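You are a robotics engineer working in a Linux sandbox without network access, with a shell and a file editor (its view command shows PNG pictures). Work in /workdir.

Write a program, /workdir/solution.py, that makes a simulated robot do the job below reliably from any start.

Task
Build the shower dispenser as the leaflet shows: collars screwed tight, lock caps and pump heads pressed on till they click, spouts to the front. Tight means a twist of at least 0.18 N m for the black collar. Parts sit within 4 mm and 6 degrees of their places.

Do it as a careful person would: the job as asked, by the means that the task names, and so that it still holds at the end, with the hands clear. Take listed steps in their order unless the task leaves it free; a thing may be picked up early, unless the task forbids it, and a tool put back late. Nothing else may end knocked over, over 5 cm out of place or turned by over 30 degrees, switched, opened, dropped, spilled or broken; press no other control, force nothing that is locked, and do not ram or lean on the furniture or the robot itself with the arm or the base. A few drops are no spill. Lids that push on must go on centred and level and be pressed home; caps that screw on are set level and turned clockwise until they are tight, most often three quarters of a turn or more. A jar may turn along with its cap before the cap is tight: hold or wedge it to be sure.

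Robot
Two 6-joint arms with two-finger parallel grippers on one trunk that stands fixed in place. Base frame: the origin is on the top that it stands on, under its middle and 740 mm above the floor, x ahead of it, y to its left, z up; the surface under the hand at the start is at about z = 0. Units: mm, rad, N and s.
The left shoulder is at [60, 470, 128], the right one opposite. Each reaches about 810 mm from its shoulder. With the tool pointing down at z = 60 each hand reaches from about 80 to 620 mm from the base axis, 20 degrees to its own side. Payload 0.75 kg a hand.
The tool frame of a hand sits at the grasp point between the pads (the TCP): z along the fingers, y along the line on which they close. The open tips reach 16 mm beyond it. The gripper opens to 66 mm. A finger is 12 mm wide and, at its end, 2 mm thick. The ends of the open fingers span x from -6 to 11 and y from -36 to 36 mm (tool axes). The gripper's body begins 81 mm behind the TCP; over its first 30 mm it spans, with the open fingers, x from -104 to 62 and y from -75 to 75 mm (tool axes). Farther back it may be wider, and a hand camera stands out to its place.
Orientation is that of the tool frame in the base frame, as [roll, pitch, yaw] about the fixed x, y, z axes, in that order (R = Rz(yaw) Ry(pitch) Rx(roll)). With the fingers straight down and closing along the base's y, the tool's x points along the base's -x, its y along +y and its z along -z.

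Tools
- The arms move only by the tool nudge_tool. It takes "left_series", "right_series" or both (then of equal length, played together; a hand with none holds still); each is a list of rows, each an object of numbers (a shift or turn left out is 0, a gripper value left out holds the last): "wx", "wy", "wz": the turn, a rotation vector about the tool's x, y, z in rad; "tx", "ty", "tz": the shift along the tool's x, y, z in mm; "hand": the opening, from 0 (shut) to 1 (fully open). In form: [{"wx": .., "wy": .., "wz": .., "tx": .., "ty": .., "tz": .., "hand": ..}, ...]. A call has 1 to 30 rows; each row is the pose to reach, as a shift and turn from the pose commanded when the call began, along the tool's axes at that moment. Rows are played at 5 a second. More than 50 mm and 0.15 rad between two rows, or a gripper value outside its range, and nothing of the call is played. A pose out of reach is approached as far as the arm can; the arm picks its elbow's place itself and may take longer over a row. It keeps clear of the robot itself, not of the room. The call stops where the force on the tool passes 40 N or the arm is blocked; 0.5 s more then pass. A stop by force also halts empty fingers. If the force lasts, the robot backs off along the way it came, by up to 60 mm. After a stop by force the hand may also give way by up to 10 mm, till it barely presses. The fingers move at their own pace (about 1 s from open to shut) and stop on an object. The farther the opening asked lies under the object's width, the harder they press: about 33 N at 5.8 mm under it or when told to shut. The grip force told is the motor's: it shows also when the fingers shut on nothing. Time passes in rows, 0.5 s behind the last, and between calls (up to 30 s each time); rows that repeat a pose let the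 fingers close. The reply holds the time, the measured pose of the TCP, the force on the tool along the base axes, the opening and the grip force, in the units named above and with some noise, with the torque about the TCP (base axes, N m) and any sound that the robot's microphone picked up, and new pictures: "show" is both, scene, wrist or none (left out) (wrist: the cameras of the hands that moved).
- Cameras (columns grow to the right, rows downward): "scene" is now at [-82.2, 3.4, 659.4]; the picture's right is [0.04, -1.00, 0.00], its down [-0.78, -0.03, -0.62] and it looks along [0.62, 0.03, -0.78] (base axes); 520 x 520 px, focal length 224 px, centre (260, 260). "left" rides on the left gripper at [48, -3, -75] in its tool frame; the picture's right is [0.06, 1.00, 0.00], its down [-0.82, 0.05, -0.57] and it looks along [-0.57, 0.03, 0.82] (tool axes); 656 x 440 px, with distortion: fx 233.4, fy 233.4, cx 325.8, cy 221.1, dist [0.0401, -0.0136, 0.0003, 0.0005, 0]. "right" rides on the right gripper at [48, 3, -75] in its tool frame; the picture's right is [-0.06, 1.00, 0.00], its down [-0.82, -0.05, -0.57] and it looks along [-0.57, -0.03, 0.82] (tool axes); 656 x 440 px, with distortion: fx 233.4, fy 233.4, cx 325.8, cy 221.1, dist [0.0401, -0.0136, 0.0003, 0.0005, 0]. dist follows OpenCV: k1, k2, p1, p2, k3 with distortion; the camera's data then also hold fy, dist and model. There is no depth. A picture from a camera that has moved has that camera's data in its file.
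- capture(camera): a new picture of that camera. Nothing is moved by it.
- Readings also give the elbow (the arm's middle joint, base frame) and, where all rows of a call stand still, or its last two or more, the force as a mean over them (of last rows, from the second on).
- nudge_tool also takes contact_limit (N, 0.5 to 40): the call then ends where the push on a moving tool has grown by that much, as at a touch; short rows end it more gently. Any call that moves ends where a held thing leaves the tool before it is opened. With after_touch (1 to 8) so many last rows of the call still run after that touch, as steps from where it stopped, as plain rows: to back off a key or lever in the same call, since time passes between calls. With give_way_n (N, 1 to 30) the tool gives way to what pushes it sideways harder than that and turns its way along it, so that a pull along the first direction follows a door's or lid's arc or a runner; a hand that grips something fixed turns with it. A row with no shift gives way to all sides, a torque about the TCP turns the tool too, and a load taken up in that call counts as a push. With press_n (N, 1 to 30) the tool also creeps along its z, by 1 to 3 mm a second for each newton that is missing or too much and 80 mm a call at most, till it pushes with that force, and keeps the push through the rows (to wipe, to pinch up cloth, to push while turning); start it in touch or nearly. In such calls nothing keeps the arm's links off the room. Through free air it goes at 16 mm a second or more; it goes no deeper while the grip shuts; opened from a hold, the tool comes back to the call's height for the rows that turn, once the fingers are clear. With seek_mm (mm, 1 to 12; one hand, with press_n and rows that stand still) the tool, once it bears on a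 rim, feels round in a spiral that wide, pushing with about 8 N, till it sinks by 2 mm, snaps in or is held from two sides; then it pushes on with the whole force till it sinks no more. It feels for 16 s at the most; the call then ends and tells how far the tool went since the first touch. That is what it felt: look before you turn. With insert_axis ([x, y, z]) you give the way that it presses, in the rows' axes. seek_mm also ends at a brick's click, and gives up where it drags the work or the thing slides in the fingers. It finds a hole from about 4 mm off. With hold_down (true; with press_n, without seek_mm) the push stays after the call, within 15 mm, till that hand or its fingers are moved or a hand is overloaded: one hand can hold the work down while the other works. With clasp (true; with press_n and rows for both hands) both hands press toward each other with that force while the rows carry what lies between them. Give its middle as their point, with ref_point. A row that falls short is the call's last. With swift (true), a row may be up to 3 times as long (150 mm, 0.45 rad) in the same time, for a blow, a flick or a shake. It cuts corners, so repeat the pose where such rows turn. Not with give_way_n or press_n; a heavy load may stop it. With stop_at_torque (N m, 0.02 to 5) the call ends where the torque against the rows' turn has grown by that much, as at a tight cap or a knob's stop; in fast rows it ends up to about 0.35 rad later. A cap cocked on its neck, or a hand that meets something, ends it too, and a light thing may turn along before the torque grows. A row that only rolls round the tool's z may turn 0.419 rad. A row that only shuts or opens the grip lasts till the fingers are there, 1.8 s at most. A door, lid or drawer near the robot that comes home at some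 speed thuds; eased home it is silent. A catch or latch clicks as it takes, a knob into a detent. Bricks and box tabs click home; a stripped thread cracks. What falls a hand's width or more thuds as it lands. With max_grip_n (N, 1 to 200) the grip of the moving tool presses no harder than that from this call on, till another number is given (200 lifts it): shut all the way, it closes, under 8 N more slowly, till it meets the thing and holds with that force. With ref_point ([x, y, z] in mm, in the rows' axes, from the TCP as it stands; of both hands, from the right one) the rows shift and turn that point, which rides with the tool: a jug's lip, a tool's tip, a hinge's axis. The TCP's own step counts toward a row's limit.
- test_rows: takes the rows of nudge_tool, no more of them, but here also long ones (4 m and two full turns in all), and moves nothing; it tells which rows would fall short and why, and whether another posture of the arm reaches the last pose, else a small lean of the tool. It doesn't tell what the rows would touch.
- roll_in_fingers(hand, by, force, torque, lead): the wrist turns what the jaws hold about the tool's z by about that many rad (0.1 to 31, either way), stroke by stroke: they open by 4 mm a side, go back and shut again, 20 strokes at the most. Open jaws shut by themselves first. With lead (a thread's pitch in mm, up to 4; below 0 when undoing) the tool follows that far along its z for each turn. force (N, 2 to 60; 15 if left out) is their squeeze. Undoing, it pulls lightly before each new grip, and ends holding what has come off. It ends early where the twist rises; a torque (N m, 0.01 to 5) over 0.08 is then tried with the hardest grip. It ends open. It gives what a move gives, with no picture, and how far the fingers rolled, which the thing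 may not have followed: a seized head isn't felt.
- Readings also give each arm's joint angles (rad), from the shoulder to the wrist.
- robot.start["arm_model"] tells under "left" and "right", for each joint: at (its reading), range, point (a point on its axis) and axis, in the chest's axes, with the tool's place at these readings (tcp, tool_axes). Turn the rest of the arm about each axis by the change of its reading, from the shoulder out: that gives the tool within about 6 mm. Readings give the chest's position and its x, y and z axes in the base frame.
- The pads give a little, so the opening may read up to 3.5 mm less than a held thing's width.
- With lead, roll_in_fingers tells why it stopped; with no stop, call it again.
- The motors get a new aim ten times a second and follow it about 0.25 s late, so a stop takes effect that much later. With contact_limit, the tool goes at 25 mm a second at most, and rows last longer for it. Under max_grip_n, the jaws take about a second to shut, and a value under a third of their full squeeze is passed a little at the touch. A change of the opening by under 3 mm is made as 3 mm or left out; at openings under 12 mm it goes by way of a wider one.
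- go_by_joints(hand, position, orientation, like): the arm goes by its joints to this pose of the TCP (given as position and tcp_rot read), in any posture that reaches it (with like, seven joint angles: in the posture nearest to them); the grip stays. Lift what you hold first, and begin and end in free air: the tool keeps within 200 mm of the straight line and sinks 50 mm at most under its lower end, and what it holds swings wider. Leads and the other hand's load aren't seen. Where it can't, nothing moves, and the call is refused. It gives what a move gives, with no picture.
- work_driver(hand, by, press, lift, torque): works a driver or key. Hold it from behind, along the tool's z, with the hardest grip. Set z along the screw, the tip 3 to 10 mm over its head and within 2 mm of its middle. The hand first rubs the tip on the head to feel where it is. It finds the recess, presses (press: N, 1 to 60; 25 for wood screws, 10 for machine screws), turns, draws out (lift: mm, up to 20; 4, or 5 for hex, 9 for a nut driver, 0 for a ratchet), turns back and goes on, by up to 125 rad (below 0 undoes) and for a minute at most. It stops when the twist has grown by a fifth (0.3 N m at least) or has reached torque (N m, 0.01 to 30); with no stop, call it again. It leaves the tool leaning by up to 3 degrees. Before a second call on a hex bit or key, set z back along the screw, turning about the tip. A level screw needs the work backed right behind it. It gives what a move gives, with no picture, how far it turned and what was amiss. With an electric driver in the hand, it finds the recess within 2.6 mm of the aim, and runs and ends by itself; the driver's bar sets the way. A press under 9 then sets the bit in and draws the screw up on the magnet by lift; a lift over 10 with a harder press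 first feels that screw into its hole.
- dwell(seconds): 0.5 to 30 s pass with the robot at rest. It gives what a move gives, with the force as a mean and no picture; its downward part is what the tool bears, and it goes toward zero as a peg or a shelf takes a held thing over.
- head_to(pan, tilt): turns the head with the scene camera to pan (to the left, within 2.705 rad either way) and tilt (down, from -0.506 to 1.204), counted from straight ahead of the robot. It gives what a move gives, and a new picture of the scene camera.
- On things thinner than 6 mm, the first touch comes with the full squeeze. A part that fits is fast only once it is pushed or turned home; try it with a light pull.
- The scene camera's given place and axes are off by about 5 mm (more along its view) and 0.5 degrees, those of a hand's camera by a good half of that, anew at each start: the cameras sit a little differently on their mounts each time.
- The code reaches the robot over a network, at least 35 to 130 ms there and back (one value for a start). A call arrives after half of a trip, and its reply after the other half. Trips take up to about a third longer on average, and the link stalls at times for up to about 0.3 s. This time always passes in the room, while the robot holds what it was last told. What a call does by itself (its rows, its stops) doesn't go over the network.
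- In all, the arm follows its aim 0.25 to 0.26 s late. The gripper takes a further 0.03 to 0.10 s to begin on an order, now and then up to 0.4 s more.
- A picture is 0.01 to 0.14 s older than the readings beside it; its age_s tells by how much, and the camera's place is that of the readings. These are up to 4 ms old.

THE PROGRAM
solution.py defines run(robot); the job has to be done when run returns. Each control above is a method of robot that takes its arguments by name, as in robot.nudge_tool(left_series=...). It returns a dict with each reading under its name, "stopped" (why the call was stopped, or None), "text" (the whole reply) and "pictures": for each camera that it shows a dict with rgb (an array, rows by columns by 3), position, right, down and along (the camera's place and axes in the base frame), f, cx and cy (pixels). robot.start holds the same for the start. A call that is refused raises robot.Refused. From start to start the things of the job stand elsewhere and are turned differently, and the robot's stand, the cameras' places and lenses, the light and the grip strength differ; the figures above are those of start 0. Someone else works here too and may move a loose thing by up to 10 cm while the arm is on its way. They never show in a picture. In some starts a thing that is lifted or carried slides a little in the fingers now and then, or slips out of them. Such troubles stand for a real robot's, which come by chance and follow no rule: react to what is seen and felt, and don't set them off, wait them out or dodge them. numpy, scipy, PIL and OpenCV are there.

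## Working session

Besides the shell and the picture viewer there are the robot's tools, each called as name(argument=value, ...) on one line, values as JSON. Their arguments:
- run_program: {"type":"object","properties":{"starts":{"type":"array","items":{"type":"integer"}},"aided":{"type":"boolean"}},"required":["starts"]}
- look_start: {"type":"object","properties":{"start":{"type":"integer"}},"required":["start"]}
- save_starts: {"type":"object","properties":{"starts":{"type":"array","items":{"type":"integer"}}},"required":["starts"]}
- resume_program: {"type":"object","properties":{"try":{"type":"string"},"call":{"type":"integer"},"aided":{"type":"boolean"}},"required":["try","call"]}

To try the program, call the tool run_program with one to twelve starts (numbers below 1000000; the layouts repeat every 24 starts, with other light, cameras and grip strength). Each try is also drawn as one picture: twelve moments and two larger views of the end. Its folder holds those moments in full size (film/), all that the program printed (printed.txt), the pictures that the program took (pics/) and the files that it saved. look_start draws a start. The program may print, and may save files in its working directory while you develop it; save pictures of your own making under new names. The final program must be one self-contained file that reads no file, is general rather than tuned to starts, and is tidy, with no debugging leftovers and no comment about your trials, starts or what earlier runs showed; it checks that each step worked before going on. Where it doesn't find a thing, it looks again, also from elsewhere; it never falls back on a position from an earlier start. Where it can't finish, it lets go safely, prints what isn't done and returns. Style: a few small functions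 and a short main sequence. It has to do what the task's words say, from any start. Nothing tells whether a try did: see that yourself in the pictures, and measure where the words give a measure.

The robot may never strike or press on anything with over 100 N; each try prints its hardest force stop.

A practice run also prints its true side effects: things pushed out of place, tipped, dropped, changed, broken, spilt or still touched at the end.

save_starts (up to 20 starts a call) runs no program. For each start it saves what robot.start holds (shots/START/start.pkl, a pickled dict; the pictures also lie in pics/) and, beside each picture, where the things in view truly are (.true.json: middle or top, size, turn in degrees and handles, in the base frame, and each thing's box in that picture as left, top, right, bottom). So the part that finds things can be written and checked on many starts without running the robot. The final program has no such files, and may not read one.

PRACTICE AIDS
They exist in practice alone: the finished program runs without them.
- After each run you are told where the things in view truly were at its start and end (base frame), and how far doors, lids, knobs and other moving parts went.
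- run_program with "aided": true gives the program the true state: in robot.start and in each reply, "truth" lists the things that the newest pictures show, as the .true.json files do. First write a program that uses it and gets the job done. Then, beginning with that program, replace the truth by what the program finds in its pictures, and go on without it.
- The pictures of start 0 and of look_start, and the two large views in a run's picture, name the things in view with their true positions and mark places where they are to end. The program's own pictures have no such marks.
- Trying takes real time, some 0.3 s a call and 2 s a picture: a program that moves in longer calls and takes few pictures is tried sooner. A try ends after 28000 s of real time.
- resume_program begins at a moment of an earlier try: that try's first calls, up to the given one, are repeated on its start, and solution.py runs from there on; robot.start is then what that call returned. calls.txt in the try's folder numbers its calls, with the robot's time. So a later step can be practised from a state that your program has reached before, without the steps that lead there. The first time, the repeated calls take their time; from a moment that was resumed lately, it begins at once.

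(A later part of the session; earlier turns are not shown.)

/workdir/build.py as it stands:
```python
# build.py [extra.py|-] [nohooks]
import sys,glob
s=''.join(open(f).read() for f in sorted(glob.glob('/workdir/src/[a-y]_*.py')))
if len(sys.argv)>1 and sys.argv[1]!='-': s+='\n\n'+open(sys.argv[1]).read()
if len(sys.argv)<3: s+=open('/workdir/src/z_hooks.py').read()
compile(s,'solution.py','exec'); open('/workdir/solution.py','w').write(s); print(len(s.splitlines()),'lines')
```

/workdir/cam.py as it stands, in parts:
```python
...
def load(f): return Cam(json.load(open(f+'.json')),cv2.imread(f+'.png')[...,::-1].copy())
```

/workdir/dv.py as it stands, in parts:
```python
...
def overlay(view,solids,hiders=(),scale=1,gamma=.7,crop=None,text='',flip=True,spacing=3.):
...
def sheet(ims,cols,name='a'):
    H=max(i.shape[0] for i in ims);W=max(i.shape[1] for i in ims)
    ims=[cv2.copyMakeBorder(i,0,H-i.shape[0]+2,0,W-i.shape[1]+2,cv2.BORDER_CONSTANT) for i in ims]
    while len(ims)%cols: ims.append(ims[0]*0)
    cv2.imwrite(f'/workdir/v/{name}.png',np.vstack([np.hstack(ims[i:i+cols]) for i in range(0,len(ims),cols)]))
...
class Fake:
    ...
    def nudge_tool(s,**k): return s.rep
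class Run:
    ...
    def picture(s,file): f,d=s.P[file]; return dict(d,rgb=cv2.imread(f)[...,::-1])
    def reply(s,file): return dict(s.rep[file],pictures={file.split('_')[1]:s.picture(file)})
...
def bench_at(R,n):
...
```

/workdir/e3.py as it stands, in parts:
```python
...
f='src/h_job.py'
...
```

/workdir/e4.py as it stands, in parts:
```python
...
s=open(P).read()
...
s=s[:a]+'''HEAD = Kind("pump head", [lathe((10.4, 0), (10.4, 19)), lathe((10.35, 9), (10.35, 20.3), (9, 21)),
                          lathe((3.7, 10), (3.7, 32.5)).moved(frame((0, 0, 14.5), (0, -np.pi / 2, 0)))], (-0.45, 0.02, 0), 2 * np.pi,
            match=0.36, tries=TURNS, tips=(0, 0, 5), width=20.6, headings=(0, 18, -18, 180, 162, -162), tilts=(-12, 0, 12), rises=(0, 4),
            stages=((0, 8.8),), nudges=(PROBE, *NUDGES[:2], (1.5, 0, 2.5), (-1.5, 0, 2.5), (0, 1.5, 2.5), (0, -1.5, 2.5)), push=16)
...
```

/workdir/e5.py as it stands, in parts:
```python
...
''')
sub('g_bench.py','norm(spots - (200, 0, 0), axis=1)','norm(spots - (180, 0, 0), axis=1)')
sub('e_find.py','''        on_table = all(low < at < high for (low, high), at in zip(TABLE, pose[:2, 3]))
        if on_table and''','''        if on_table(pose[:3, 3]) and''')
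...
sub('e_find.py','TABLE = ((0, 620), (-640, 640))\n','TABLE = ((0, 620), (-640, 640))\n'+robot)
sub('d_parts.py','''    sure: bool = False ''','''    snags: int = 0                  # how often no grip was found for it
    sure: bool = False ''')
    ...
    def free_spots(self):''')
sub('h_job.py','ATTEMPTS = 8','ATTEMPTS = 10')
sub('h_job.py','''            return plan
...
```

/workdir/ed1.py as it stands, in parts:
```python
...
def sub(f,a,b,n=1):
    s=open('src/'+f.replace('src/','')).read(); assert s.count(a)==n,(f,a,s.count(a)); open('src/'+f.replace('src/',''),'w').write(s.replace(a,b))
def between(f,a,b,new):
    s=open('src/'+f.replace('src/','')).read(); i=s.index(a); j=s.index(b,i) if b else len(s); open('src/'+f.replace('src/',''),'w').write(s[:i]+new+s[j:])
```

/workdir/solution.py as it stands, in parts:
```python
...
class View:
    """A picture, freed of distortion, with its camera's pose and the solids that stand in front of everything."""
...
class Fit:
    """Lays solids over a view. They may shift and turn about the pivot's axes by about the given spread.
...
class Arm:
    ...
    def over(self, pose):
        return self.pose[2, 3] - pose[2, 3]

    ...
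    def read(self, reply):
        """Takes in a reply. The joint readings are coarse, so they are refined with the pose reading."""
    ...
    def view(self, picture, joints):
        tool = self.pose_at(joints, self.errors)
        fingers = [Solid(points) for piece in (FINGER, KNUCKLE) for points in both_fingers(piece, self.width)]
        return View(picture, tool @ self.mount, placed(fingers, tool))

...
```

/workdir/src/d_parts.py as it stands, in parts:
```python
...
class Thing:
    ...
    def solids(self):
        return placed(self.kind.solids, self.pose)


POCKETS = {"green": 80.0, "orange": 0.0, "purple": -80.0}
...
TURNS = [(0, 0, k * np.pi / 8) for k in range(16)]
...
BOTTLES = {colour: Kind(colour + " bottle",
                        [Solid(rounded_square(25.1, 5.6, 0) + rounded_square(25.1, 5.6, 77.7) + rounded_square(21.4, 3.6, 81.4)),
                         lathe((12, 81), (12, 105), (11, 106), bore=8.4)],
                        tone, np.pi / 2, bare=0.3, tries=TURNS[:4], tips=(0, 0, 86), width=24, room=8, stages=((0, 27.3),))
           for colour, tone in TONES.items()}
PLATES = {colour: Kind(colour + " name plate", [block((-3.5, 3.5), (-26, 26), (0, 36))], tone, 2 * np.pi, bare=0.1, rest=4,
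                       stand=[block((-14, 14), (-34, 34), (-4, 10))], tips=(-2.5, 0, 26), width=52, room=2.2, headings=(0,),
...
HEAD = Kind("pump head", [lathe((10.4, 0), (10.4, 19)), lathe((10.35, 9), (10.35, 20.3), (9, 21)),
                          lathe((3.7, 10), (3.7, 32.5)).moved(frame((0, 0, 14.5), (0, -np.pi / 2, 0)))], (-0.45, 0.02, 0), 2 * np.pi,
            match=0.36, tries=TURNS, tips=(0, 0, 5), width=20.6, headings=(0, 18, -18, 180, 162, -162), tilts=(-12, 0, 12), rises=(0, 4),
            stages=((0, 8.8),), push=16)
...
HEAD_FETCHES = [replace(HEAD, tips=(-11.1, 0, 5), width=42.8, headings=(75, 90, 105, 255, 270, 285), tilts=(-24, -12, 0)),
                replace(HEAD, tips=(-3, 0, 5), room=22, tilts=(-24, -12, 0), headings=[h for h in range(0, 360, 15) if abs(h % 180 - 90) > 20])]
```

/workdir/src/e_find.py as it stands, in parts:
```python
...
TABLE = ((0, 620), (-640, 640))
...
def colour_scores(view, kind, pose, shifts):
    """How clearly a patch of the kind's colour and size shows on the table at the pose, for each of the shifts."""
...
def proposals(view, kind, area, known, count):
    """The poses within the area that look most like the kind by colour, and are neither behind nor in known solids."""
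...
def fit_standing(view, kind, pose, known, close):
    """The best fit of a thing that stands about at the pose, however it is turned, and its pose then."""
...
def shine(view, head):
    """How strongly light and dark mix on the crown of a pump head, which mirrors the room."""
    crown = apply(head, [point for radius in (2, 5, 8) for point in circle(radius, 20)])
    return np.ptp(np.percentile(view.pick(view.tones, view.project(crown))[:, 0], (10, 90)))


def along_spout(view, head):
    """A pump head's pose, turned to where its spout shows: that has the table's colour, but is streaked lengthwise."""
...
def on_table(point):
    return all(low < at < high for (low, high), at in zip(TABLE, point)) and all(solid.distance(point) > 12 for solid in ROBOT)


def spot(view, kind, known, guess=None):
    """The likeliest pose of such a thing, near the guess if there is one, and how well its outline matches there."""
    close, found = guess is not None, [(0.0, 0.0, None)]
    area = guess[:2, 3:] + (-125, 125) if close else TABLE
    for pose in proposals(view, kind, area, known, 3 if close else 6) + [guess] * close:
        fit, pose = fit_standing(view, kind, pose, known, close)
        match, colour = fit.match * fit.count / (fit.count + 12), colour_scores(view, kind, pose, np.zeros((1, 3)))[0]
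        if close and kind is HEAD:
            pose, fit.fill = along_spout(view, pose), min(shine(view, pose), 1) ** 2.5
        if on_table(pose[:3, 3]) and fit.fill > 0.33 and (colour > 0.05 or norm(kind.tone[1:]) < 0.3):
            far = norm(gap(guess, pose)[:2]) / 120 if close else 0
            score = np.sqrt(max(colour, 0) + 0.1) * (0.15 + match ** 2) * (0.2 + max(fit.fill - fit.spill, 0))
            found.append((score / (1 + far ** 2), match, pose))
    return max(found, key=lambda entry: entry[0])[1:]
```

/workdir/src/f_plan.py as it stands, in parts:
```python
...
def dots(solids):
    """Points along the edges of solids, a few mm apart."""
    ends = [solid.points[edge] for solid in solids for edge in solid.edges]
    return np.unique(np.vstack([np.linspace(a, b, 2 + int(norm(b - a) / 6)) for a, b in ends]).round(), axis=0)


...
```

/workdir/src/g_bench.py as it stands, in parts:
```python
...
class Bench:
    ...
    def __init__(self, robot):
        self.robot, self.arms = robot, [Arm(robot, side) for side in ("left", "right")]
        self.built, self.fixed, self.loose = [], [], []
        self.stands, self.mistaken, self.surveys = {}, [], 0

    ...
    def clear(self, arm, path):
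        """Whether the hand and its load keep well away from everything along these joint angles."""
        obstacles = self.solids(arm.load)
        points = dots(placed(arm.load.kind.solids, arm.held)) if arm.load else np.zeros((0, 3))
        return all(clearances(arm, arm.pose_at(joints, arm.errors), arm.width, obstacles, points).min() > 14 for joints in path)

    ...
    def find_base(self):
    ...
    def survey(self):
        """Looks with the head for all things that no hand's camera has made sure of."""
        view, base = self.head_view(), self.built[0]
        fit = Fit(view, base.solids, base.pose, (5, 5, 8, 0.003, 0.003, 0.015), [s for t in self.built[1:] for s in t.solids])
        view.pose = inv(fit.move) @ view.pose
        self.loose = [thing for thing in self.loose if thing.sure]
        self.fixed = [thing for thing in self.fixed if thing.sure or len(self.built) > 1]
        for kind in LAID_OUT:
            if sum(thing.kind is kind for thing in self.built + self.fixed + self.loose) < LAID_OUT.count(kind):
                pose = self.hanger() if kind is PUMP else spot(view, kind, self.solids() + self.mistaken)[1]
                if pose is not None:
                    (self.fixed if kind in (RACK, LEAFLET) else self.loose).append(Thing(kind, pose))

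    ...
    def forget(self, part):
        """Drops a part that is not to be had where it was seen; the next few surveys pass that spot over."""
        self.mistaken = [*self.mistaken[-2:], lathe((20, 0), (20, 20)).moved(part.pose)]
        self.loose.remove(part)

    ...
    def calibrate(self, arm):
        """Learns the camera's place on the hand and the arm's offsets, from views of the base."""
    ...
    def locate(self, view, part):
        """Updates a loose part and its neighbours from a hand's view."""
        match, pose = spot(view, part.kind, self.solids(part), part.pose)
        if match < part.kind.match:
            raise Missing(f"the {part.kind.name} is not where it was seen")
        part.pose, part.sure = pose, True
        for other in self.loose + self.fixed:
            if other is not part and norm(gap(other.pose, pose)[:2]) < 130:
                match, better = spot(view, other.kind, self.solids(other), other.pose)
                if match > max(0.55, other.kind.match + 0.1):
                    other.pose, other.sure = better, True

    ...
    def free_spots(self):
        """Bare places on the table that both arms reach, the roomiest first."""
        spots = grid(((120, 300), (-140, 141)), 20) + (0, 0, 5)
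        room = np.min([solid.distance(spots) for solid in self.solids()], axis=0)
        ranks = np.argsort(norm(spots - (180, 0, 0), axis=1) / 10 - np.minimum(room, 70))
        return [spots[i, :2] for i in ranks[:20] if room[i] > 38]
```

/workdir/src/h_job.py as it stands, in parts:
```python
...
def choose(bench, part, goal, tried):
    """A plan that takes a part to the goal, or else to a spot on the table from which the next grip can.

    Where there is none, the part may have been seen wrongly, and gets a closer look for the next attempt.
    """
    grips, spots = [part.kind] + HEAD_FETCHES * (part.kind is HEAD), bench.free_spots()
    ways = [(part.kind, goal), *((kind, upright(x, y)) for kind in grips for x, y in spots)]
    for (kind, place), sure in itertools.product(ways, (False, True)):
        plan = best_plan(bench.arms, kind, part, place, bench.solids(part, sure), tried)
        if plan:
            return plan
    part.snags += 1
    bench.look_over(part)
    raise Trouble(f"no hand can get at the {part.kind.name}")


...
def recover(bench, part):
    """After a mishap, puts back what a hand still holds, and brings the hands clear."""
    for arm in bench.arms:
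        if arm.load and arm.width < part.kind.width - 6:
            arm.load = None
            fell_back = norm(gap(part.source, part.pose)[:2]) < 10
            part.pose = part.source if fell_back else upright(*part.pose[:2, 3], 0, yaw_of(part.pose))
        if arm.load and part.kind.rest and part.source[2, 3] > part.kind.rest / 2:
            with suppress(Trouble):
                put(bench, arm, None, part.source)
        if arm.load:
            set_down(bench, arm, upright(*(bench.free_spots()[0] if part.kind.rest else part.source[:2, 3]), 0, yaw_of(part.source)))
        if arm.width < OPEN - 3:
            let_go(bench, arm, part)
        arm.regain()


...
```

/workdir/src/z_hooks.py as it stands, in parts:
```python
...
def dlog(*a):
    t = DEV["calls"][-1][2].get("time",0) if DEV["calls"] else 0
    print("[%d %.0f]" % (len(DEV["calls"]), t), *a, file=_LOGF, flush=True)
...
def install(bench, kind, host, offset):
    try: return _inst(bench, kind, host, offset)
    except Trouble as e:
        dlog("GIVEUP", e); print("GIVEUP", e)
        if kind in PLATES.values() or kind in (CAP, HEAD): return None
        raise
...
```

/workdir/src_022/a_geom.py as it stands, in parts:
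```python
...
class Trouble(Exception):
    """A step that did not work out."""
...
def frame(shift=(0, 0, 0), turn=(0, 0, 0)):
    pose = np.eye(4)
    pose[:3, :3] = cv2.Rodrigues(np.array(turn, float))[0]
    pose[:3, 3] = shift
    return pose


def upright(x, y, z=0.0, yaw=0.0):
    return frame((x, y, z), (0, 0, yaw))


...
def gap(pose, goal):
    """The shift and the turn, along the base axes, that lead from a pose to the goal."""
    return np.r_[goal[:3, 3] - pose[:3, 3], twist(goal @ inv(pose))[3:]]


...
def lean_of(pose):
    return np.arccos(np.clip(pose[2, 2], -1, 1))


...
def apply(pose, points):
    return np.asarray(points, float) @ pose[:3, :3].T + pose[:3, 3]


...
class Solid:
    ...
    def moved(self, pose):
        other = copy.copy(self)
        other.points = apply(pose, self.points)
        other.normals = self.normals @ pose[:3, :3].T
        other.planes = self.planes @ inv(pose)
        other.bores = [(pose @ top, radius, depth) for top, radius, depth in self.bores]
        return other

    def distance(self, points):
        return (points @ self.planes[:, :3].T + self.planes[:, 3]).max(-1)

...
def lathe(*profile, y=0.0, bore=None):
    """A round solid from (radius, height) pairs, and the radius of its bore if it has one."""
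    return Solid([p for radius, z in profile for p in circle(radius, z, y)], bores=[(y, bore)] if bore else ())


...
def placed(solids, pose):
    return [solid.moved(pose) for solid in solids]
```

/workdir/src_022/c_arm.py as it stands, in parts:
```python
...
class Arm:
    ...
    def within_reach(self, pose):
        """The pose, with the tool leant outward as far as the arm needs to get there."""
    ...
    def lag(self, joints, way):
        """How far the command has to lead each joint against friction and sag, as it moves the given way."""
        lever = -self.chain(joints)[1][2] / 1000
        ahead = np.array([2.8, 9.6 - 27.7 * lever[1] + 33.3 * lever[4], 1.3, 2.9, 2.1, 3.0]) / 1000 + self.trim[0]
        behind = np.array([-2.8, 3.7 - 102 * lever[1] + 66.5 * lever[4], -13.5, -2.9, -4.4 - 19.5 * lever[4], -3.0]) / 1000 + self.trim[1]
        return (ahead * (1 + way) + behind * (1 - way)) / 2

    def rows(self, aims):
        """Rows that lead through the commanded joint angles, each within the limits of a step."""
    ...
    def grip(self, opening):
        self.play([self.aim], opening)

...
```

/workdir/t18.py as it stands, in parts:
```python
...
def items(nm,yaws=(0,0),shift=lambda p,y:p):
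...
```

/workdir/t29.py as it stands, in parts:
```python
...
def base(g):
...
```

View /workdir/runs/024_start85/film.png

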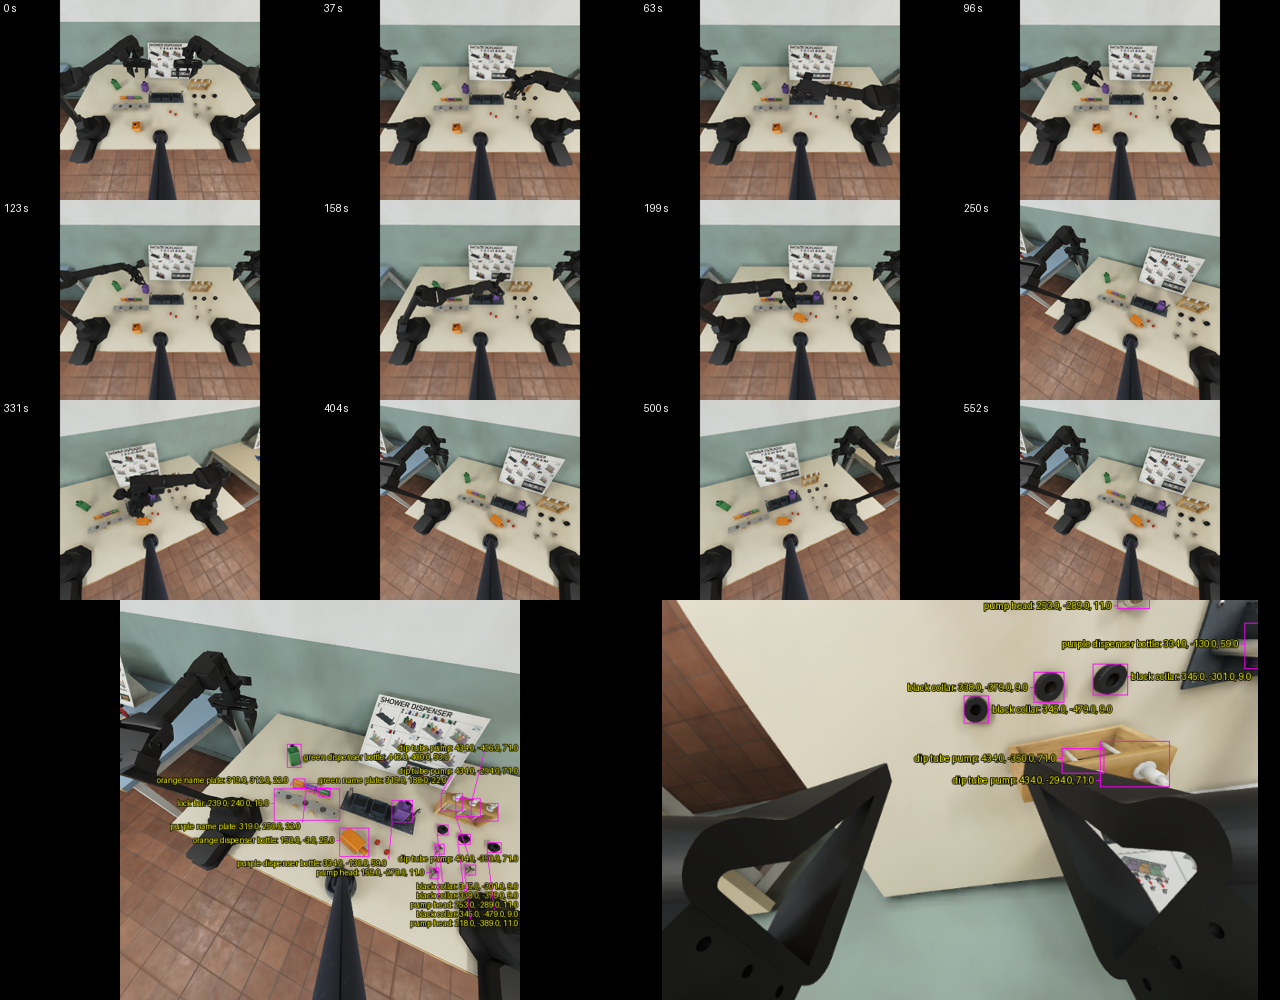

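```bash
cd /workdir && export OMP_NUM_THREADS=1 OPENBLAS_NUM_THREADS=1; grep -B6 "left the tool" runs/009_start1/dev.txt | cut -c1-120 | head -8; cat > t95.py <<'E'
from dv import *
import re
for run in sorted(sum([glob.glob('runs/%s*'%a) for a in sys.argv[1:]],[])):
    D=pickle.load(open(run+'/dev.pkl','rb')); out=[]
    L=[l for l in open(run+'/dev.txt') if l.startswith('[')]
    for i,l in enumerate(L):
        m=re.match(r'\[(\d+) \d+\] TAKE (.*) (left|right)\S* tilt',l)
        if not m: continue
        n,name,side=int(m[1]),m[2].split()[-1],m[3]
        end=next((int(x[1:].split()[0]) for x in L[i:] if ' LINE_UP ' in x or 'TROUBLE' in x),n); rel=[]
        for k in range(n-2,end+1):
            r=D['calls'][k-1][2]
            if side+'_position' not in r: continue
            T=frame(r[side+'_position'],Rotation.from_euler('xyz',r[side+'_tcp_rot']).as_rotvec())
            H=[t for t in r.get('truth',[]) if t['name'].split()[-1]==name]
            if H: h=min(H,key=lambda t:norm(t['centre']-T[:3,3])); rel.append((k,apply(inv(T),h['centre']),h['tilt'],r[side+'_width']))
        for a,b in zip(rel,rel[1:]):
            d=b[1]-a[1]
            if norm(d)<40 and (abs(d[2])>3.5 or abs(b[2]-a[2])>4) : out.append('%s@%d(+%d) d%s t%d>%d'%(name,b[0],b[0]-n,d.round(0),a[2],b[2]))
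    if out: print(run[5:],'; '.join(out)[:260])
E
python3 t95.py 014 015 017 019 022 024
```

```text
[35 128] KEY left joints allow a turn about the tool's z of [3.316, -2.618]
[36 130] KEY left joints allow a turn about the tool's z of [3.142, -2.793]
[37 132] KEY left joints allow a turn about the tool's z of [3.142, -2.793]
[38 133] KEY left_mean force [1.11, 0.08, 4.62]
[38 133] KEY right_mean force [-0.73, 0.06, -0.07]
[38 133] KEY left joints allow a turn about the tool's z of [3.142, -2.793]
[39 136] STOP nudge_tool stopped in row 8 (left hand): the held thing left the tool; the commanded pose is now the measu
[39 136] KEY left joints allow a turn about the tool's z of [3.142, -2.793]
014_start1 plate@307(+2) d[ -8.  -1. -19.] t1>3; plate@310(+5) d[-0.  0. -4.] t6>25; plate@311(+6) d[ 4. -0. -3.] t25>53
014_start11 bar@335(+1) d[2. 3. 4.] t1>0
014_start3 pump@427(+1) d[ 1.  1. -4.] t0>0
014_start5 bottle@43(+1) d[-2. -0. -3.] t0>6; bottle@44(+2) d[-0.  1.  0.] t6>0; bar@372(+0) d[-1. -1.  1.] t0>5; bar@376(+4) d[ 1. -1.  1.] t7>0; pump@466(+1) d[-0.  4.  5.] t0>0; pump@508(+1) d[-4.  4.  4.] t0>1; collar@586(+1) d[ 3. -3.  5.] t0>0; collar@721(+1) d[ 1.
015_start1 plate@182(+4) d[0. 0. 0.] t0>5; collar@738(+1) d[ 3. -4.  4.] t0>0
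015_start13 head@931(+4) d[-0. -1.  0.] t1>6
015_start14 bottle@82(+1) d[-6. -3.  6.] t0>0
015_start2 bottle@80(+1) d[ 4.  3. -4.] t0>0; bottle@137(+1) d[ 1. -6. -8.] t1>5; head@1028(+1) d[ 1. -0. -1.] t0>8; head@1029(+2) d[ 2. -1.  0.] t8>1
015_start3 bottle@45(+1) d[ 5.  3. -2.] t0>5
015_start5 bottle@43(+1) d[-1.  0. -2.] t0>7; bottle@44(+2) d[ 1. -1. -0.] t7>1; plate@309(+3) d[ 1.  2. -1.] t0>5; plate@314(+8) d[ 1. -2.  1.] t6>1; bar@385(+-1) d[-0. -1.  0.] t0>7; bar@390(+4) d[ 1. -0.  0.] t7>2; pump@487(+1) d[0. 4. 5.] t0>0; collar@613(+1) d[ 3. -
017_start25 bottle@46(+1) d[2. 0. 0.] t0>5; bottle@47(+2) d[-0. -0. -1.] t5>0
017_start27 pump@467(+1) d[ 0.  0. -4.] t0>1; collar@637(+1) d[ 4.  4. -0.] t0>7; collar@638(+2) d[ 1. -1. -0.] t7>0
017_start28 head@967(+4) d[-0. -0. -1.] t0>6
017_start32 head@1034(+1) d[-1.  0. -1.] t0>7; head@1035(+2) d[ 1. -1. -1.] t7>0
017_start34 bottle@135(+1) d[ 3. -0. -4.] t0>3
017_start43 pump@370(+1) d[ 6. -1.  4.] t0>0; head@1010(+3) d[-0. -1. -0.] t1>6
017_start46 pump@330(+1) d[-1.  1.  4.] t0>0; pump@380(+1) d[-2.  4.  4.] t0>0
019_start48 plate@226(+1) d[ 4. -0.  2.] t0>7; plate@227(+2) d[ 0. -0.  0.] t7>2
019_start51 bottle@43(+1) d[ 5.  3. -2.] t0>5; bottle@44(+2) d[0. 1. 0.] t5>0; head@877(+1) d[ 2. -3.  2.] t0>5; head@1156(+4) d[-1.  1.  1.] t1>6
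019_start52 head@1266(+1) d[ 3.  7. -0.] t0>5; head@1267(+2) d[5. 1. 0.] t5>0
019_start58 bottle@124(+1) d[ 2.  0. -5.] t0>2
019_start63 bottle@42(+1) d[-3.  1. -5.] t0>5; pump@369(+1) d[ 5.  6. -8.] t1>1; pump@413(+1) d[ 3. -4. -4.] t0>1; collar@498(+1) d[  5. -10.  -1.] t1>14; collar@499(+2) d[ 9. -0. -3.] t14>0
019_start64 bottle@75(+-1) d[ 0. -1.  6.] t0>1; plate@142(+1) d[ 2. -1.  5.] t0>1; head@1360(+3) d[ 0. -0. -0.] t0>5
019_start69 head@1039(+1) d[-5. -2. -1.] t0>9; head@1040(+2) d[ 1. -2. -1.] t9>1
022_start72 plate@235(+1) d[ 3. -2.  2.] t0>6; plate@236(+2) d[-1.  0.  1.] t6>0
022_start75 bottle@43(+1) d[ 5.  3. -3.] t0>5; collar@594(+1) d[ 3.  4. -1.] t0>7; collar@595(+2) d[ 1. -1.  1.] t7>1
022_start82 bottle@126(+1) d[ 3. -1. -4.] t0>3
022_start86 head@1044(+1) d[-5. 12.  6.] t0>7; head@1045(+2) d[ 1. -3.  1.] t7>1
022_start87 bottle@44(+1) d[-3.  1. -5.] t0>4; pump@340(+1) d[ 7.  2. -4.] t0>1; collar@512(+1) d[  5. -10.  -3.] t1>18; collar@513(+2) d[10.  4. -4.] t18>1
022_start88 plate@131(+3) d[ 0.  1. -0.] t0>5
022_start93 head@1066(+1) d[-5. -3. -2.] t0>9; head@1067(+2) d[ 1. -1.  1.] t9>1
024_start73 bottle@45(+1) d[1. 0. 0.] t0>5; bottle@46(+2) d[-0. -0.  1.] t5>0; collar@637(+1) d[ 3. -5.  4.] t0>1
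024_start74 bottle@129(+1) d[ 1. -6. -7.] t0>4; plate@286(+1) d[ 1.  1. -4.] t0>0; head@987(+1) d[1. 1. 0.] t0>7; head@988(+2) d[ 1. -1. -2.] t7>0
024_start77 bottle@44(+1) d[-2.  0. -3.] t0>7; bottle@45(+2) d[ 0. -1.  0.] t7>0; bottle@97(+1) d[-5.  1. -4.] t0>0; bar@327(+-1) d[-0. -1.  0.] t0>7; bar@332(+4) d[ 1. -1.  1.] t7>1; pump@416(+1) d[-0.  4.  5.] t0>0; pump@454(+1) d[-3.  3.  4.] t0>0; collar@542(+1) d[ 5.
024_start78 plate@215(+1) d[-2.  0. -3.] t1>7; plate@216(+2) d[ 1. -0.  0.] t7>1
024_start80 head@1009(+1) d[-1. -1. -1.] t0>8; head@1010(+2) d[ 0. -1. -1.] t8>1
024_start81 bottle@44(+1) d[ 2.  2. -0.] t0>5; bottle@105(+-1) d[ 0. -0.  9.] t0>0
024_start84 bottle@76(+1) d[-4.  0.  6.] t0>1
024_start94 pump@338(+1) d[-0.  0.  4.] t0>0
```

```bash
cd /workdir && export OMP_NUM_THREADS=1 OPENBLAS_NUM_THREADS=1; cp -r src src_024; cp solution.py sol024.py; cat > e6.py <<'E'
from ed1 import *
sub('d_parts.py','PLATES = {','''# A bottle that has fallen over: its pose from the middle of the face that it lies on, its looks, and the grips that right it.
ON_ITS_SIDE = frame((-41, 0, 25.1), (0, np.pi / 2, 0))
TOPPLED = {kind: replace(kind, solids=placed(kind.solids, ON_ITS_SIDE), period=2 * np.pi, tries=TURNS) for kind in BOTTLES.values()}
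RIGHTING = {kind: replace(kind, tips=(0, 0, 42), width=50.2, room=7.5, period=0, headings=(0, 90, 180, 270),
                          tilts=(-55, -45, -35, -25, 25, 35, 45, 55, 65)) for kind in BOTTLES.values()}
PLATES = {''')
between('e_find.py','def spot(view, kind',None,'''def candidates(view, kind, known, guess):
    """For each thing that might be of the kind, near the guess if there is one: its score, how well it matches, and its pose."""
    close, found = guess is not None, []
    area = guess[:2, 3:] + (-125, 125) if close else TABLE
    for pose in proposals(view, kind, area, known, 3 if close else 6) + [guess] * close:
        fit, pose = fit_standing(view, kind, pose, known, close)
        match, colour = fit.match * fit.count / (fit.count + 12), colour_scores(view, kind, pose, np.zeros((1, 3)))[0]
        if close and kind is HEAD:
            pose, fit.fill = along_spout(view, pose), min(shine(view, pose), 1) ** 2.5
        if on_table(pose[:3, 3]) and fit.fill > 0.33 and (colour > 0.05 or norm(kind.tone[1:]) < 0.3):
            far = norm(gap(guess, pose)[:2]) / 120 if close else 0
            score = np.sqrt(max(colour, 0) + 0.1) * (0.15 + match ** 2) * (0.2 + max(fit.fill - fit.spill, 0))
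            found.append((score / (1 + far ** 2), match, pose))
    return found


def spot(view, kind, known, guess=None, dropped=False):
    """How well the likeliest such thing matches, and its pose. A bottle that has been dropped may stand or lie."""
    found = []
    if dropped and kind in TOPPLED:
        guess = guess if guess is None else upright(*apply(guess, inv(ON_ITS_SIDE)[:3, 3] * (0, 0, 1))[:2])
        found = [(score, match, pose @ ON_ITS_SIDE) for score, match, pose in candidates(view, TOPPLED[kind], known, guess)]
    return max(found + candidates(view, kind, known, guess), key=lambda entry: entry[0], default=(0, 0, None))[1:]
''')
sub('g_bench.py','self.stands, self.mistaken, self.surveys = {}, [], 0','self.stands, self.mistaken, self.dropped, self.surveys = {}, [], set(), 0')
sub('g_bench.py','spot(view, kind, self.solids() + self.mistaken)[1]','spot(view, kind, self.solids() + self.mistaken, None, kind in self.dropped)[1]')
sub('g_bench.py','spot(view, part.kind, self.solids(part), part.pose)','spot(view, part.kind, self.solids(part), part.pose, part.kind in self.dropped)')
sub('g_bench.py','''the next few surveys pass that spot over."""
        self.mistaken = [*self.mistaken[-2:], lathe((20, 0), (20, 20)).moved(part.pose)]
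''','''if it was never held, the next few surveys pass that spot over."""
        if part.source is None:
            self.mistaken = [*self.mistaken[-2:], lathe((20, 0), (20, 20)).moved(part.pose)]
''')
sub('h_job.py','''    grips, spots = [part.kind] + HEAD_FETCHES * (part.kind is HEAD), bench.free_spots()
    ways = [(part.kind, goal), *((kind, upright(x, y)) for kind in grips for x, y in spots)]
''','''    standing, spots = lean_of(part.pose) < 1, bench.free_spots()
    grips = [part.kind] + HEAD_FETCHES * (part.kind is HEAD) if standing else [RIGHTING[part.kind]]
    ways = [(part.kind, goal)] * int(standing) + [(kind, upright(x, y)) for kind in grips for x, y in spots]
''')
sub('h_job.py','''            arm.load = None
            fell_back''','''            arm.load = None
            bench.dropped.add(part.kind)
            fell_back''')
E
python3 e6.py; grep -n "def lean_of" -A3 src/a_geom.py; grep -n "def yaw_of" -A3 src/a_geom.py; cat > t96.py <<'E'
from dv import *
R=Run('024_start85'); b=bench_at(R,79); kind=BOTTLES['orange']; part=[t for t in b.loose if t.kind is kind][0]; ims=[]
for n,(name,kw,r) in enumerate(R.D['calls'],1):
    if n<86 or n>135: continue
    for c,p in r['pictures'].items():
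        t=time.time()
        if c=='scene':
            v=View(R.picture(p['file'])); base=b.built[0]; f=Fit(v,base.solids,base.pose,(5,5,8,.003,.003,.015),b.built[1].solids); v.pose=inv(f.move)@v.pose; g=None
        else:
            a=b.arms[c=='right']; a.load=None; a.read(r); v=a.view(R.picture(p['file']),a.joints); g=upright(194,52)
        S=[candidates(v,k,b.solids(part),g) for k in (kind,TOPPLED[kind])]
        m,pose=spot(v,kind,b.solids(part),g,True)
        print(p['file'],[['%.2f/%.2f'%x[:2] for x in s] for s in S],m and (apply(pose,(0,0,53)).round(),np.degrees(np.arctan2(pose[1,2],pose[0,2])).round()),'%.0fs'%(time.time()-t))
        if m and len(ims)<6 and (c=='scene' or n%2==0): ims.append(overlay(v,placed(kind.solids,pose),scale=1,crop=(330,260),flip=c!='scene',text=p['file']))
sheet(ims,3)
E
python3 t96.py | cut -c1-200
```

```text
65:def lean_of(pose):
66-    return np.arccos(np.clip(pose[2, 2], -1, 1))
67-
68-
61:def yaw_of(pose):
62-    return np.arctan2(pose[1, 0] - pose[0, 1], pose[0, 0] + pose[1, 1])
63-
64-
088_right [[], ['0.13/0.43']] (array([163.,  17.,  22.]), np.float64(-114.0)) 13s
090_right [['0.10/0.22'], []] (array([162.,  15.,  52.]), np.float64(156.0)) 14s
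093_right [[], []] 0 11s
095_right [[], ['0.14/0.44']] (array([170.,  34.,  22.]), np.float64(66.0)) 13s
098_scene [['0.29/0.38', '0.22/0.33', '0.12/0.17', '0.14/0.35', '0.07/0.00'], ['0.81/0.75', '0.14/0.19', '0.14/0.19', '0.15/0.27', '0.10/0.23']] (array([155.,  -4.,  25.]), np.float64(-113.0)) 7s
101_right [['0.08/0.26'], ['0.50/0.74', '0.02/0.20', '0.10/0.33']] (array([155.,  -4.,  21.]), np.float64(-114.0)) 14s
103_right [['0.05/0.21'], ['0.40/0.69', '0.06/0.28']] (array([154.,  -4.,  22.]), np.float64(-113.0)) 12s
106_right [['0.09/0.28'], ['0.52/0.78', '0.12/0.43', '0.06/0.27']] (array([154.,  -3.,  22.]), np.float64(-113.0)) 13s
108_right [['0.08/0.26'], ['0.51/0.76', '0.02/0.19']] (array([155.,  -4.,  21.]), np.float64(-114.0)) 14s
111_scene [['0.28/0.37', '0.21/0.31', '0.14/0.20', '0.19/0.47', '0.09/0.21', '0.08/0.07'], ['0.78/0.74', '0.19/0.34', '0.10/0.18', '0.09/0.19', '0.16/0.31']] (array([155.,  -4.,  25.]), np.float64(-11
114_right [['0.10/0.39', '0.04/0.23'], ['0.61/0.84', '0.13/0.45', '0.11/0.40']] (array([155.,  -2.,  22.]), np.float64(-113.0)) 11s
116_right [['0.06/0.26', '0.02/0.16'], ['0.43/0.72', '0.13/0.49', '0.06/0.32']] (array([155.,  -3.,  22.]), np.float64(-113.0)) 10s
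119_right [['0.09/0.26', '0.04/0.19', '0.03/0.25'], ['0.56/0.80', '0.09/0.30', '0.09/0.32', '0.09/0.32']] (array([154.,  -2.,  22.]), np.float64(-113.0)) 10s
121_right [['0.10/0.33', '0.03/0.15'], ['0.63/0.85', '0.12/0.44', '0.02/0.21', '0.12/0.44']] (array([154.,  -2.,  22.]), np.float64(-113.0)) 10s
124_scene [['0.22/0.28', '0.21/0.31', '0.13/0.13', '0.07/0.06', '0.11/0.26', '0.12/0.24'], ['0.73/0.70', '0.15/0.29', '0.10/0.22', '0.15/0.27', '0.12/0.27', '0.17/0.37']] (array([155.,  -5.,  25.]), n
126_left [[], []] 0 6s
128_left [[], []] 0 2s
131_left [['0.23/0.56'], ['0.49/0.84', '0.03/0.22']] (array([153.,  -6.,  25.]), np.float64(-114.0)) 10s
133_left [[], []] 0 6s
135_scene [['0.29/0.38', '0.17/0.19', '0.13/0.15', '0.13/0.33', '0.07/0.00'], ['0.77/0.74', '0.21/0.41', '0.15/0.27', '0.14/0.31', '0.19/0.36']] (array([155.,  -4.,  25.]), np.float64(-113.0)) 6s
```

```bash
cd /workdir && export OMP_NUM_THREADS=1 OPENBLAS_NUM_THREADS=1; cat > t97.py <<'E'
from dv import *
from multiprocessing import Pool
R=Run('024_start85'); b=bench_at(R,79); kind=BOTTLES['orange']; part=[t for t in b.loose if t.kind is kind][0]
for a in b.arms: a.load=None; a.permits=lambda t:True
def no(p): raise Trouble('x')
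b.look_over=no; part.sure=True
def one(s):
    rg=np.random.default_rng(s)
    while True:
        x,y,yaw=rg.uniform(90,520),rg.uniform(-100,480),rg.uniform(-180,180)
        part.pose=upright(x,y,0,np.radians(yaw))@ON_ITS_SIDE
        if min(so.distance(dots(part.solids)).min() for so in b.solids(part))>5: break
    t=time.time()
    try: p=choose(b,part,b.built[0].pose@upright(0,0,6),()); r='%s %.0f>%.0f c%.0f'%(p.arm.side[0],57.3*(np.pi-lean_of(part.pose@p.grip)),57.3*(np.pi-lean_of(p.grip)),p.cost)+' %d,%d'%(*p.goal[:2,3],)
    except Trouble: r='NONE'
    return '(%.0f,%.0f,%.0f) %s %.0fs'%(x,y,yaw,r,time.time()-t)
print('; '.join(Pool(2).map(one,range(36))))
E
timeout 560 python3 t97.py
```

```text
(459,-81,83) l 55>35 c6 180,0 0s; (310,451,-128) l 35>55 c12 180,0 3s; (202,73,113) NONE 1s; (127,37,108) l 35>55 c11 220,20 0s; (496,197,171) l 35>55 c14 180,0 1s; (520,278,-96) l 55>35 c7 180,0 1s; (251,473,48) l 45>45 c8 180,0 2s; (359,420,99) l 45>45 c9 180,0 2s; (231,473,-65) l 45>45 c8 180,0 4s; (464,66,37) NONE 1s; (501,20,118) l 45>45 c7 180,0 0s; (145,190,37) l 35>55 c12 180,0 2s; (198,449,-112) l 45>45 c13 180,0 3s; (513,66,113) l 45>45 c8 180,0 0s; (447,109,73) l 55>35 c7 180,0 0s; (388,373,-56) l 45>45 c8 180,0 2s; (240,260,-172) l 45>45 c9 180,0 4s; (453,-7,21) NONE 1s; (143,82,85) l 35>55 c14 120,-40 0s; (116,80,79) l 35>55 c11 200,0 0s; (392,256,-12) l 45>45 c8 180,0 0s; (426,251,76) l 55>35 c8 180,0 3s; (433,144,-143) NONE 113s; (139,279,127) l 35>55 c17 180,0 5s; (466,-50,87) l 55>35 c7 180,0 0s; (516,356,-136) l 55>35 c8 180,0 3s; (166,194,-57) r 45>45 c8 180,0 1s; (229,440,104) l 45>45 c9 180,0 2s; (104,-71,-61) r 35>55 c13 180,0 1s; (112,194,7) l 35>55 c12 180,0 2s; (230,-36,-36) NONE 57s; (478,-61,62) NONE 1s; (159,232,-44) l 35>55 c11 180,0 2s; (415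,215,-107) NONE 77s; (370,181,104) l 35>55 c14 180,0 1s; (497,-44,-180) r 45>45 c8 180,0 2s
```

```bash
cd /workdir && cat > x4.py <<'E'
_put, _DONE = put, set()
def put(bench, arm, host, offset):
    part = arm.load
    if part.kind in _DONE or len(_DONE) >= 2:
        return _put(bench, arm, host, offset)
    _DONE.add(part.kind)
    src = part.pose.copy()
    for rise in (25, 45, 70):
        far = np.array(bench.free_spots()[0]) if src[0, 3] < 300 else src[:2, 3] + (10, -70)
        path = arm.path(arm.pose, arm.within_reach(upright(*(far - src[:2, 3]), rise) @ arm.pose))
        if bench.clear(arm, path[2:]): break
    else:
        return _put(bench, arm, host, offset)
    k = int(len(path) * 0.45)
    aims = [j + arm.lag(j, np.zeros(6)) for j in path]
    series = arm.series(arm.rows(aims))
    for row in series[max(len(series) // 2 - 1, 1):]: row["hand"] = 0.6
    arm.read(arm.robot.nudge_tool(**{arm.side + "_series": series[:30]})); arm.aim = aims[-1]
    arm.grip(0)
    dlog("DROPPED", [(t["centre"], t["yaw"], t["tilt"]) for t in arm.reply.get("truth", []) if part.kind.name.split()[0] in t["name"] and "bottle" in t["name"]])
    raise Trouble("slipped")
def build(bench):
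    base = bench.find_base()
    bench.survey()
    for arm in reversed(bench.arms):
        bench.calibrate(arm)
    for colour, y in reversed(POCKETS.items()):
        install(bench, BOTTLES[colour], base, upright(0, y, 6))
E
python3 build.py x4.py
```

```text
1632 lines
```

run_program(starts=[85,91,92,95], aided=true)

```text
start 85: the program ran to its end; ended at 256 s after 71 calls; force stops 0; side effects: none; picture: runs/025_start85/film.png
truly, at the start (base frame, mm): green dispenser bottle middle [446.0, 400.0, 53.0], turned -45.0 degrees; green name plate middle [319.0, 188.0, 22.0], turned -90.0 degrees; dip tube pump middle [434.0, -294.0, 71.0], turned -90.0 degrees; orange dispenser bottle middle [67.0, 157.0, 53.0], turned 95.0 degrees; orange name plate middle [319.0, 312.0, 22.0], turned -90.0 degrees; dip tube pump middle [434.0, -350.0, 71.0], turned -90.0 degrees; purple dispenser bottle middle [419.0, 134.0, 53.0], turned 68.0 degrees; purple name plate middle [319.0, 250.0, 22.0], turned -90.0 degrees; dip tube pump middle [434.0, -406.0, 71.0], turned -90.0 degrees; lock bar middle [239.0, 240.0, 16.0], turned -90.0 degrees; black collar middle [345.0, -301.0, 9.0], turned -84.0 degrees; pump head middle [159.0, -278.0, 11.0], turned -114.0 degrees; black collar middle [338.0, -379.0, 9.0], turned 108.0 degrees; pump head middle [253.0, -289.0, 11.0], turned -111.0 degrees; black collar middle [345.0, -479.0, 9.0], turned -171.0 degrees; pump head middle [218.0, -389.0, 11.0], turned -123.0 degrees
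truly, at the end (base frame, mm): green dispenser bottle middle [446.0, 400.0, 53.0], turned -45.0 degrees; green name plate middle [319.0, 188.0, 22.0], turned -90.0 degrees; dip tube pump middle [434.0, -294.0, 71.0], turned -90.0 degrees; orange dispenser bottle middle [67.0, 157.0, 53.0], turned 95.0 degrees; orange name plate middle [319.0, 312.0, 22.0], turned -90.0 degrees; dip tube pump middle [434.0, -350.0, 71.0], turned -90.0 degrees; purple dispenser bottle middle [494.0, 68.0, 25.0], turned 50.0 degrees; purple name plate middle [319.0, 250.0, 22.0], turned -90.0 degrees; dip tube pump middle [434.0, -406.0, 71.0], turned -90.0 degrees; lock bar middle [239.0, 240.0, 16.0], turned -90.0 degrees; black collar middle [345.0, -301.0, 9.0], turned -84.0 degrees; pump head middle [159.0, -278.0, 11.0], turned -114.0 degrees; black collar middle [338.0, -379.0, 9.0], turned 108.0 degrees; pump head middle [253.0, -289.0, 11.0], turned -111.0 degrees; black collar middle [345.0, -479.0, 9.0], turned -171.0 degrees; pump head middle [218.0, -389.0, 11.0], turned -123.0 degrees
GIVEUP no hand can get at the purple bottle
Not done: no hand can get at the purple bottle. Still to be fitted: 1 x green bottle, 1 x orange bottle, 1 x purple bottle, 3 x pump, 1 x lock bar, 1 x green name plate, 1 x orange name plate, 1 x purple name plate, 2 x lock cap, 3 x collar, 3 x pump head

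start 91: the program ran to its end; ended at 434 s after 163 calls; force stops 0; side effects: none; picture: runs/025_start91/film.png
truly, at the start (base frame, mm): green dispenser bottle middle [480.0, 57.0, 53.0], turned 5.0 degrees; green name plate middle [319.0, 288.0, 22.0], turned -90.0 degrees; dip tube pump middle [434.0, -194.0, 71.0], turned -90.0 degrees; orange dispenser bottle middle [485.0, -56.0, 53.0], turned -152.0 degrees; orange name plate middle [319.0, 412.0, 22.0], turned -90.0 degrees; dip tube pump middle [434.0, -250.0, 71.0], turned -90.0 degrees; purple dispenser bottle middle [529.0, 428.0, 53.0], turned 159.0 degrees; purple name plate middle [319.0, 350.0, 22.0], turned -90.0 degrees; dip tube pump middle [434.0, -306.0, 71.0], turned -90.0 degrees; lock bar middle [239.0, 340.0, 16.0], turned -90.0 degrees; black collar middle [279.0, -148.0, 9.0], turned -2.0 degrees; pump head middle [201.0, -183.0, 11.0], turned -78.0 degrees; black collar middle [335.0, -237.0, 9.0], turned -90.0 degrees; pump head middle [266.0, -255.0, 11.0], turned 101.0 degrees; black collar middle [324.0, -369.0, 9.0], turned -114.0 degrees; pump head middle [199.0, -337.0, 11.0], turned -62.0 degrees
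truly, at the end (base frame, mm): green dispenser bottle middle [335.0, 129.0, 59.0], turned 0.0 degrees; green name plate middle [319.0, 288.0, 22.0], turned -90.0 degrees; dip tube pump middle [434.0, -194.0, 71.0], turned -90.0 degrees; orange dispenser bottle middle [334.0, 50.0, 59.0], turned -88.0 degrees; orange name plate middle [319.0, 412.0, 22.0], turned -90.0 degrees; dip tube pump middle [434.0, -250.0, 71.0], turned -90.0 degrees; purple dispenser bottle middle [335.0, -31.0, 59.0], turned 180.0 degrees; purple name plate middle [319.0, 350.0, 22.0], turned -90.0 degrees; dip tube pump middle [434.0, -306.0, 71.0], turned -90.0 degrees; lock bar middle [239.0, 340.0, 16.0], turned -90.0 degrees; black collar middle [279.0, -148.0, 9.0], turned -2.0 degrees; pump head middle [201.0, -183.0, 11.0], turned -78.0 degrees; black collar middle [335.0, -237.0, 9.0], turned -90.0 degrees; pump head middle [266.0, -255.0, 11.0], turned 101.0 degrees; black collar middle [324.0, -369.0, 9.0], turned -114.0 degrees; pump head middle [199.0, -337.0, 11.0], turned -62.0 degrees

start 92: the program ran to its end; ended at 491 s after 142 calls; force stops 0; side effects: none; picture: runs/025_start92/film.png
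truly, at the start (base frame, mm): green dispenser bottle middle [470.0, -31.0, 53.0], turned -26.0 degrees; green name plate middle [319.0, 288.0, 22.0], turned -90.0 degrees; dip tube pump middle [434.0, -194.0, 71.0], turned -90.0 degrees; orange dispenser bottle middle [466.0, 128.0, 53.0], turned -1.0 degrees; orange name plate middle [319.0, 412.0, 22.0], turned -90.0 degrees; dip tube pump middle [434.0, -250.0, 71.0], turned -90.0 degrees; purple dispenser bottle middle [154.0, 306.0, 53.0], turned 81.0 degrees; purple name plate middle [319.0, 350.0, 22.0], turned -90.0 degrees; dip tube pump middle [434.0, -306.0, 71.0], turned -90.0 degrees; lock bar middle [239.0, 340.0, 16.0], turned -90.0 degrees; black collar middle [367.0, -210.0, 9.0], turned -105.0 degrees; pump head middle [136.0, -113.0, 11.0], turned -56.0 degrees; black collar middle [336.0, -266.0, 9.0], turned -85.0 degrees; pump head middle [189.0, -244.0, 11.0], turned -58.0 degrees; black collar middle [348.0, -343.0, 9.0], turned -65.0 degrees; pump head middle [130.0, -297.0, 11.0], turned -79.0 degrees
truly, at the end (base frame, mm): green dispenser bottle middle [468.0, -32.0, 53.0], turned -28.0 degrees; green name plate middle [319.0, 288.0, 22.0], turned -90.0 degrees; dip tube pump middle [434.0, -194.0, 71.0], turned -90.0 degrees; orange dispenser bottle middle [523.0, 14.0, 25.0], turned 36.0 degrees; orange name plate middle [319.0, 412.0, 22.0], turned -90.0 degrees; dip tube pump middle [434.0, -250.0, 71.0], turned -90.0 degrees; purple dispenser bottle middle [334.0, -30.0, 59.0], turned 92.0 degrees; purple name plate middle [319.0, 350.0, 22.0], turned -90.0 degrees; dip tube pump middle [434.0, -306.0, 71.0], turned -90.0 degrees; lock bar middle [239.0, 340.0, 16.0],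 turned -90.0 degrees; black collar middle [367.0, -210.0, 9.0], turned -105.0 degrees; pump head middle [136.0, -113.0, 11.0], turned -56.0 degrees; black collar middle [336.0, -266.0, 9.0], turned -85.0 degrees; pump head middle [189.0, -244.0, 11.0], turned -58.0 degrees; black collar middle [348.0, -343.0, 9.0], turned -65.0 degrees; pump head middle [130.0, -297.0, 11.0], turned -79.0 degrees
GIVEUP no hand can get at the orange bottle
Not done: no hand can get at the orange bottle. Still to be fitted: 1 x green bottle, 1 x orange bottle, 3 x pump, 1 x lock bar, 1 x green name plate, 1 x orange name plate, 1 x purple name plate, 2 x lock cap, 3 x collar, 3 x pump head

start 95: the program ran to its end; ended at 577 s after 191 calls; force stops 0; side effects: none; picture: runs/025_start95/film.png
truly, at the start (base frame, mm): green dispenser bottle middle [386.0, 193.0, 53.0], turned -172.0 degrees; green name plate middle [319.0, 188.0, 22.0], turned -90.0 degrees; dip tube pump middle [434.0, -294.0, 71.0], turned -90.0 degrees; orange dispenser bottle middle [504.0, 379.0, 53.0], turned -58.0 degrees; orange name plate middle [319.0, 312.0, 22.0], turned -90.0 degrees; dip tube pump middle [434.0, -350.0, 71.0], turned -90.0 degrees; purple dispenser bottle middle [402.0, 338.0, 53.0], turned 156.0 degrees; purple name plate middle [319.0, 250.0, 22.0], turned -90.0 degrees; dip tube pump middle [434.0, -406.0, 71.0], turned -90.0 degrees; lock bar middle [239.0, 240.0, 16.0], turned -90.0 degrees; black collar middle [415.0, -230.0, 9.0], turned -67.0 degrees; pump head middle [124.0, -254.0, 11.0], turned -76.0 degrees; black collar middle [361.0, -347.0, 9.0], turned -107.0 degrees; pump head middle [215.0, -299.0, 11.0], turned -90.0 degrees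; black collar middle [326.0, -460.0, 9.0], turned -71.0 degrees; pump head middle [261.0, -393.0, 11.0], turned -81.0 degrees
truly, at the end (base frame, mm): green dispenser bottle middle [334.0, 30.0, 59.0], turned -179.0 degrees; green name plate middle [319.0, 188.0, 22.0], turned -90.0 degrees; dip tube pump middle [434.0, -294.0, 71.0], turned -90.0 degrees; orange dispenser bottle middle [334.0, -50.0, 59.0], turned -88.0 degrees; orange name plate middle [319.0, 312.0, 22.0], turned -90.0 degrees; dip tube pump middle [434.0, -350.0, 71.0], turned -90.0 degrees; purple dispenser bottle middle [334.0, -130.0, 59.0], turned 88.0 degrees; purple name plate middle [319.0, 250.0, 22.0], turned -90.0 degrees; dip tube pump middle [434.0, -406.0, 71.0], turned -90.0 degrees; lock bar middle [239.0, 240.0, 16.0], turned -90.0 degrees; black collar middle [415.0, -230.0, 9.0], turned -67.0 degrees; pump head middle [124.0, -254.0, 11.0], turned -76.0 degrees; black collar middle [361.0, -347.0, 9.0], turned -107.0 degrees; pump head middle [215.0, -299.0, 11.0], turned -90.0 degrees; black collar middle [326.0, -460.0, 9.0], turned -71.0 degrees; pump head middle [261.0, -393.0, 11.0], turned -81.0 degrees
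```

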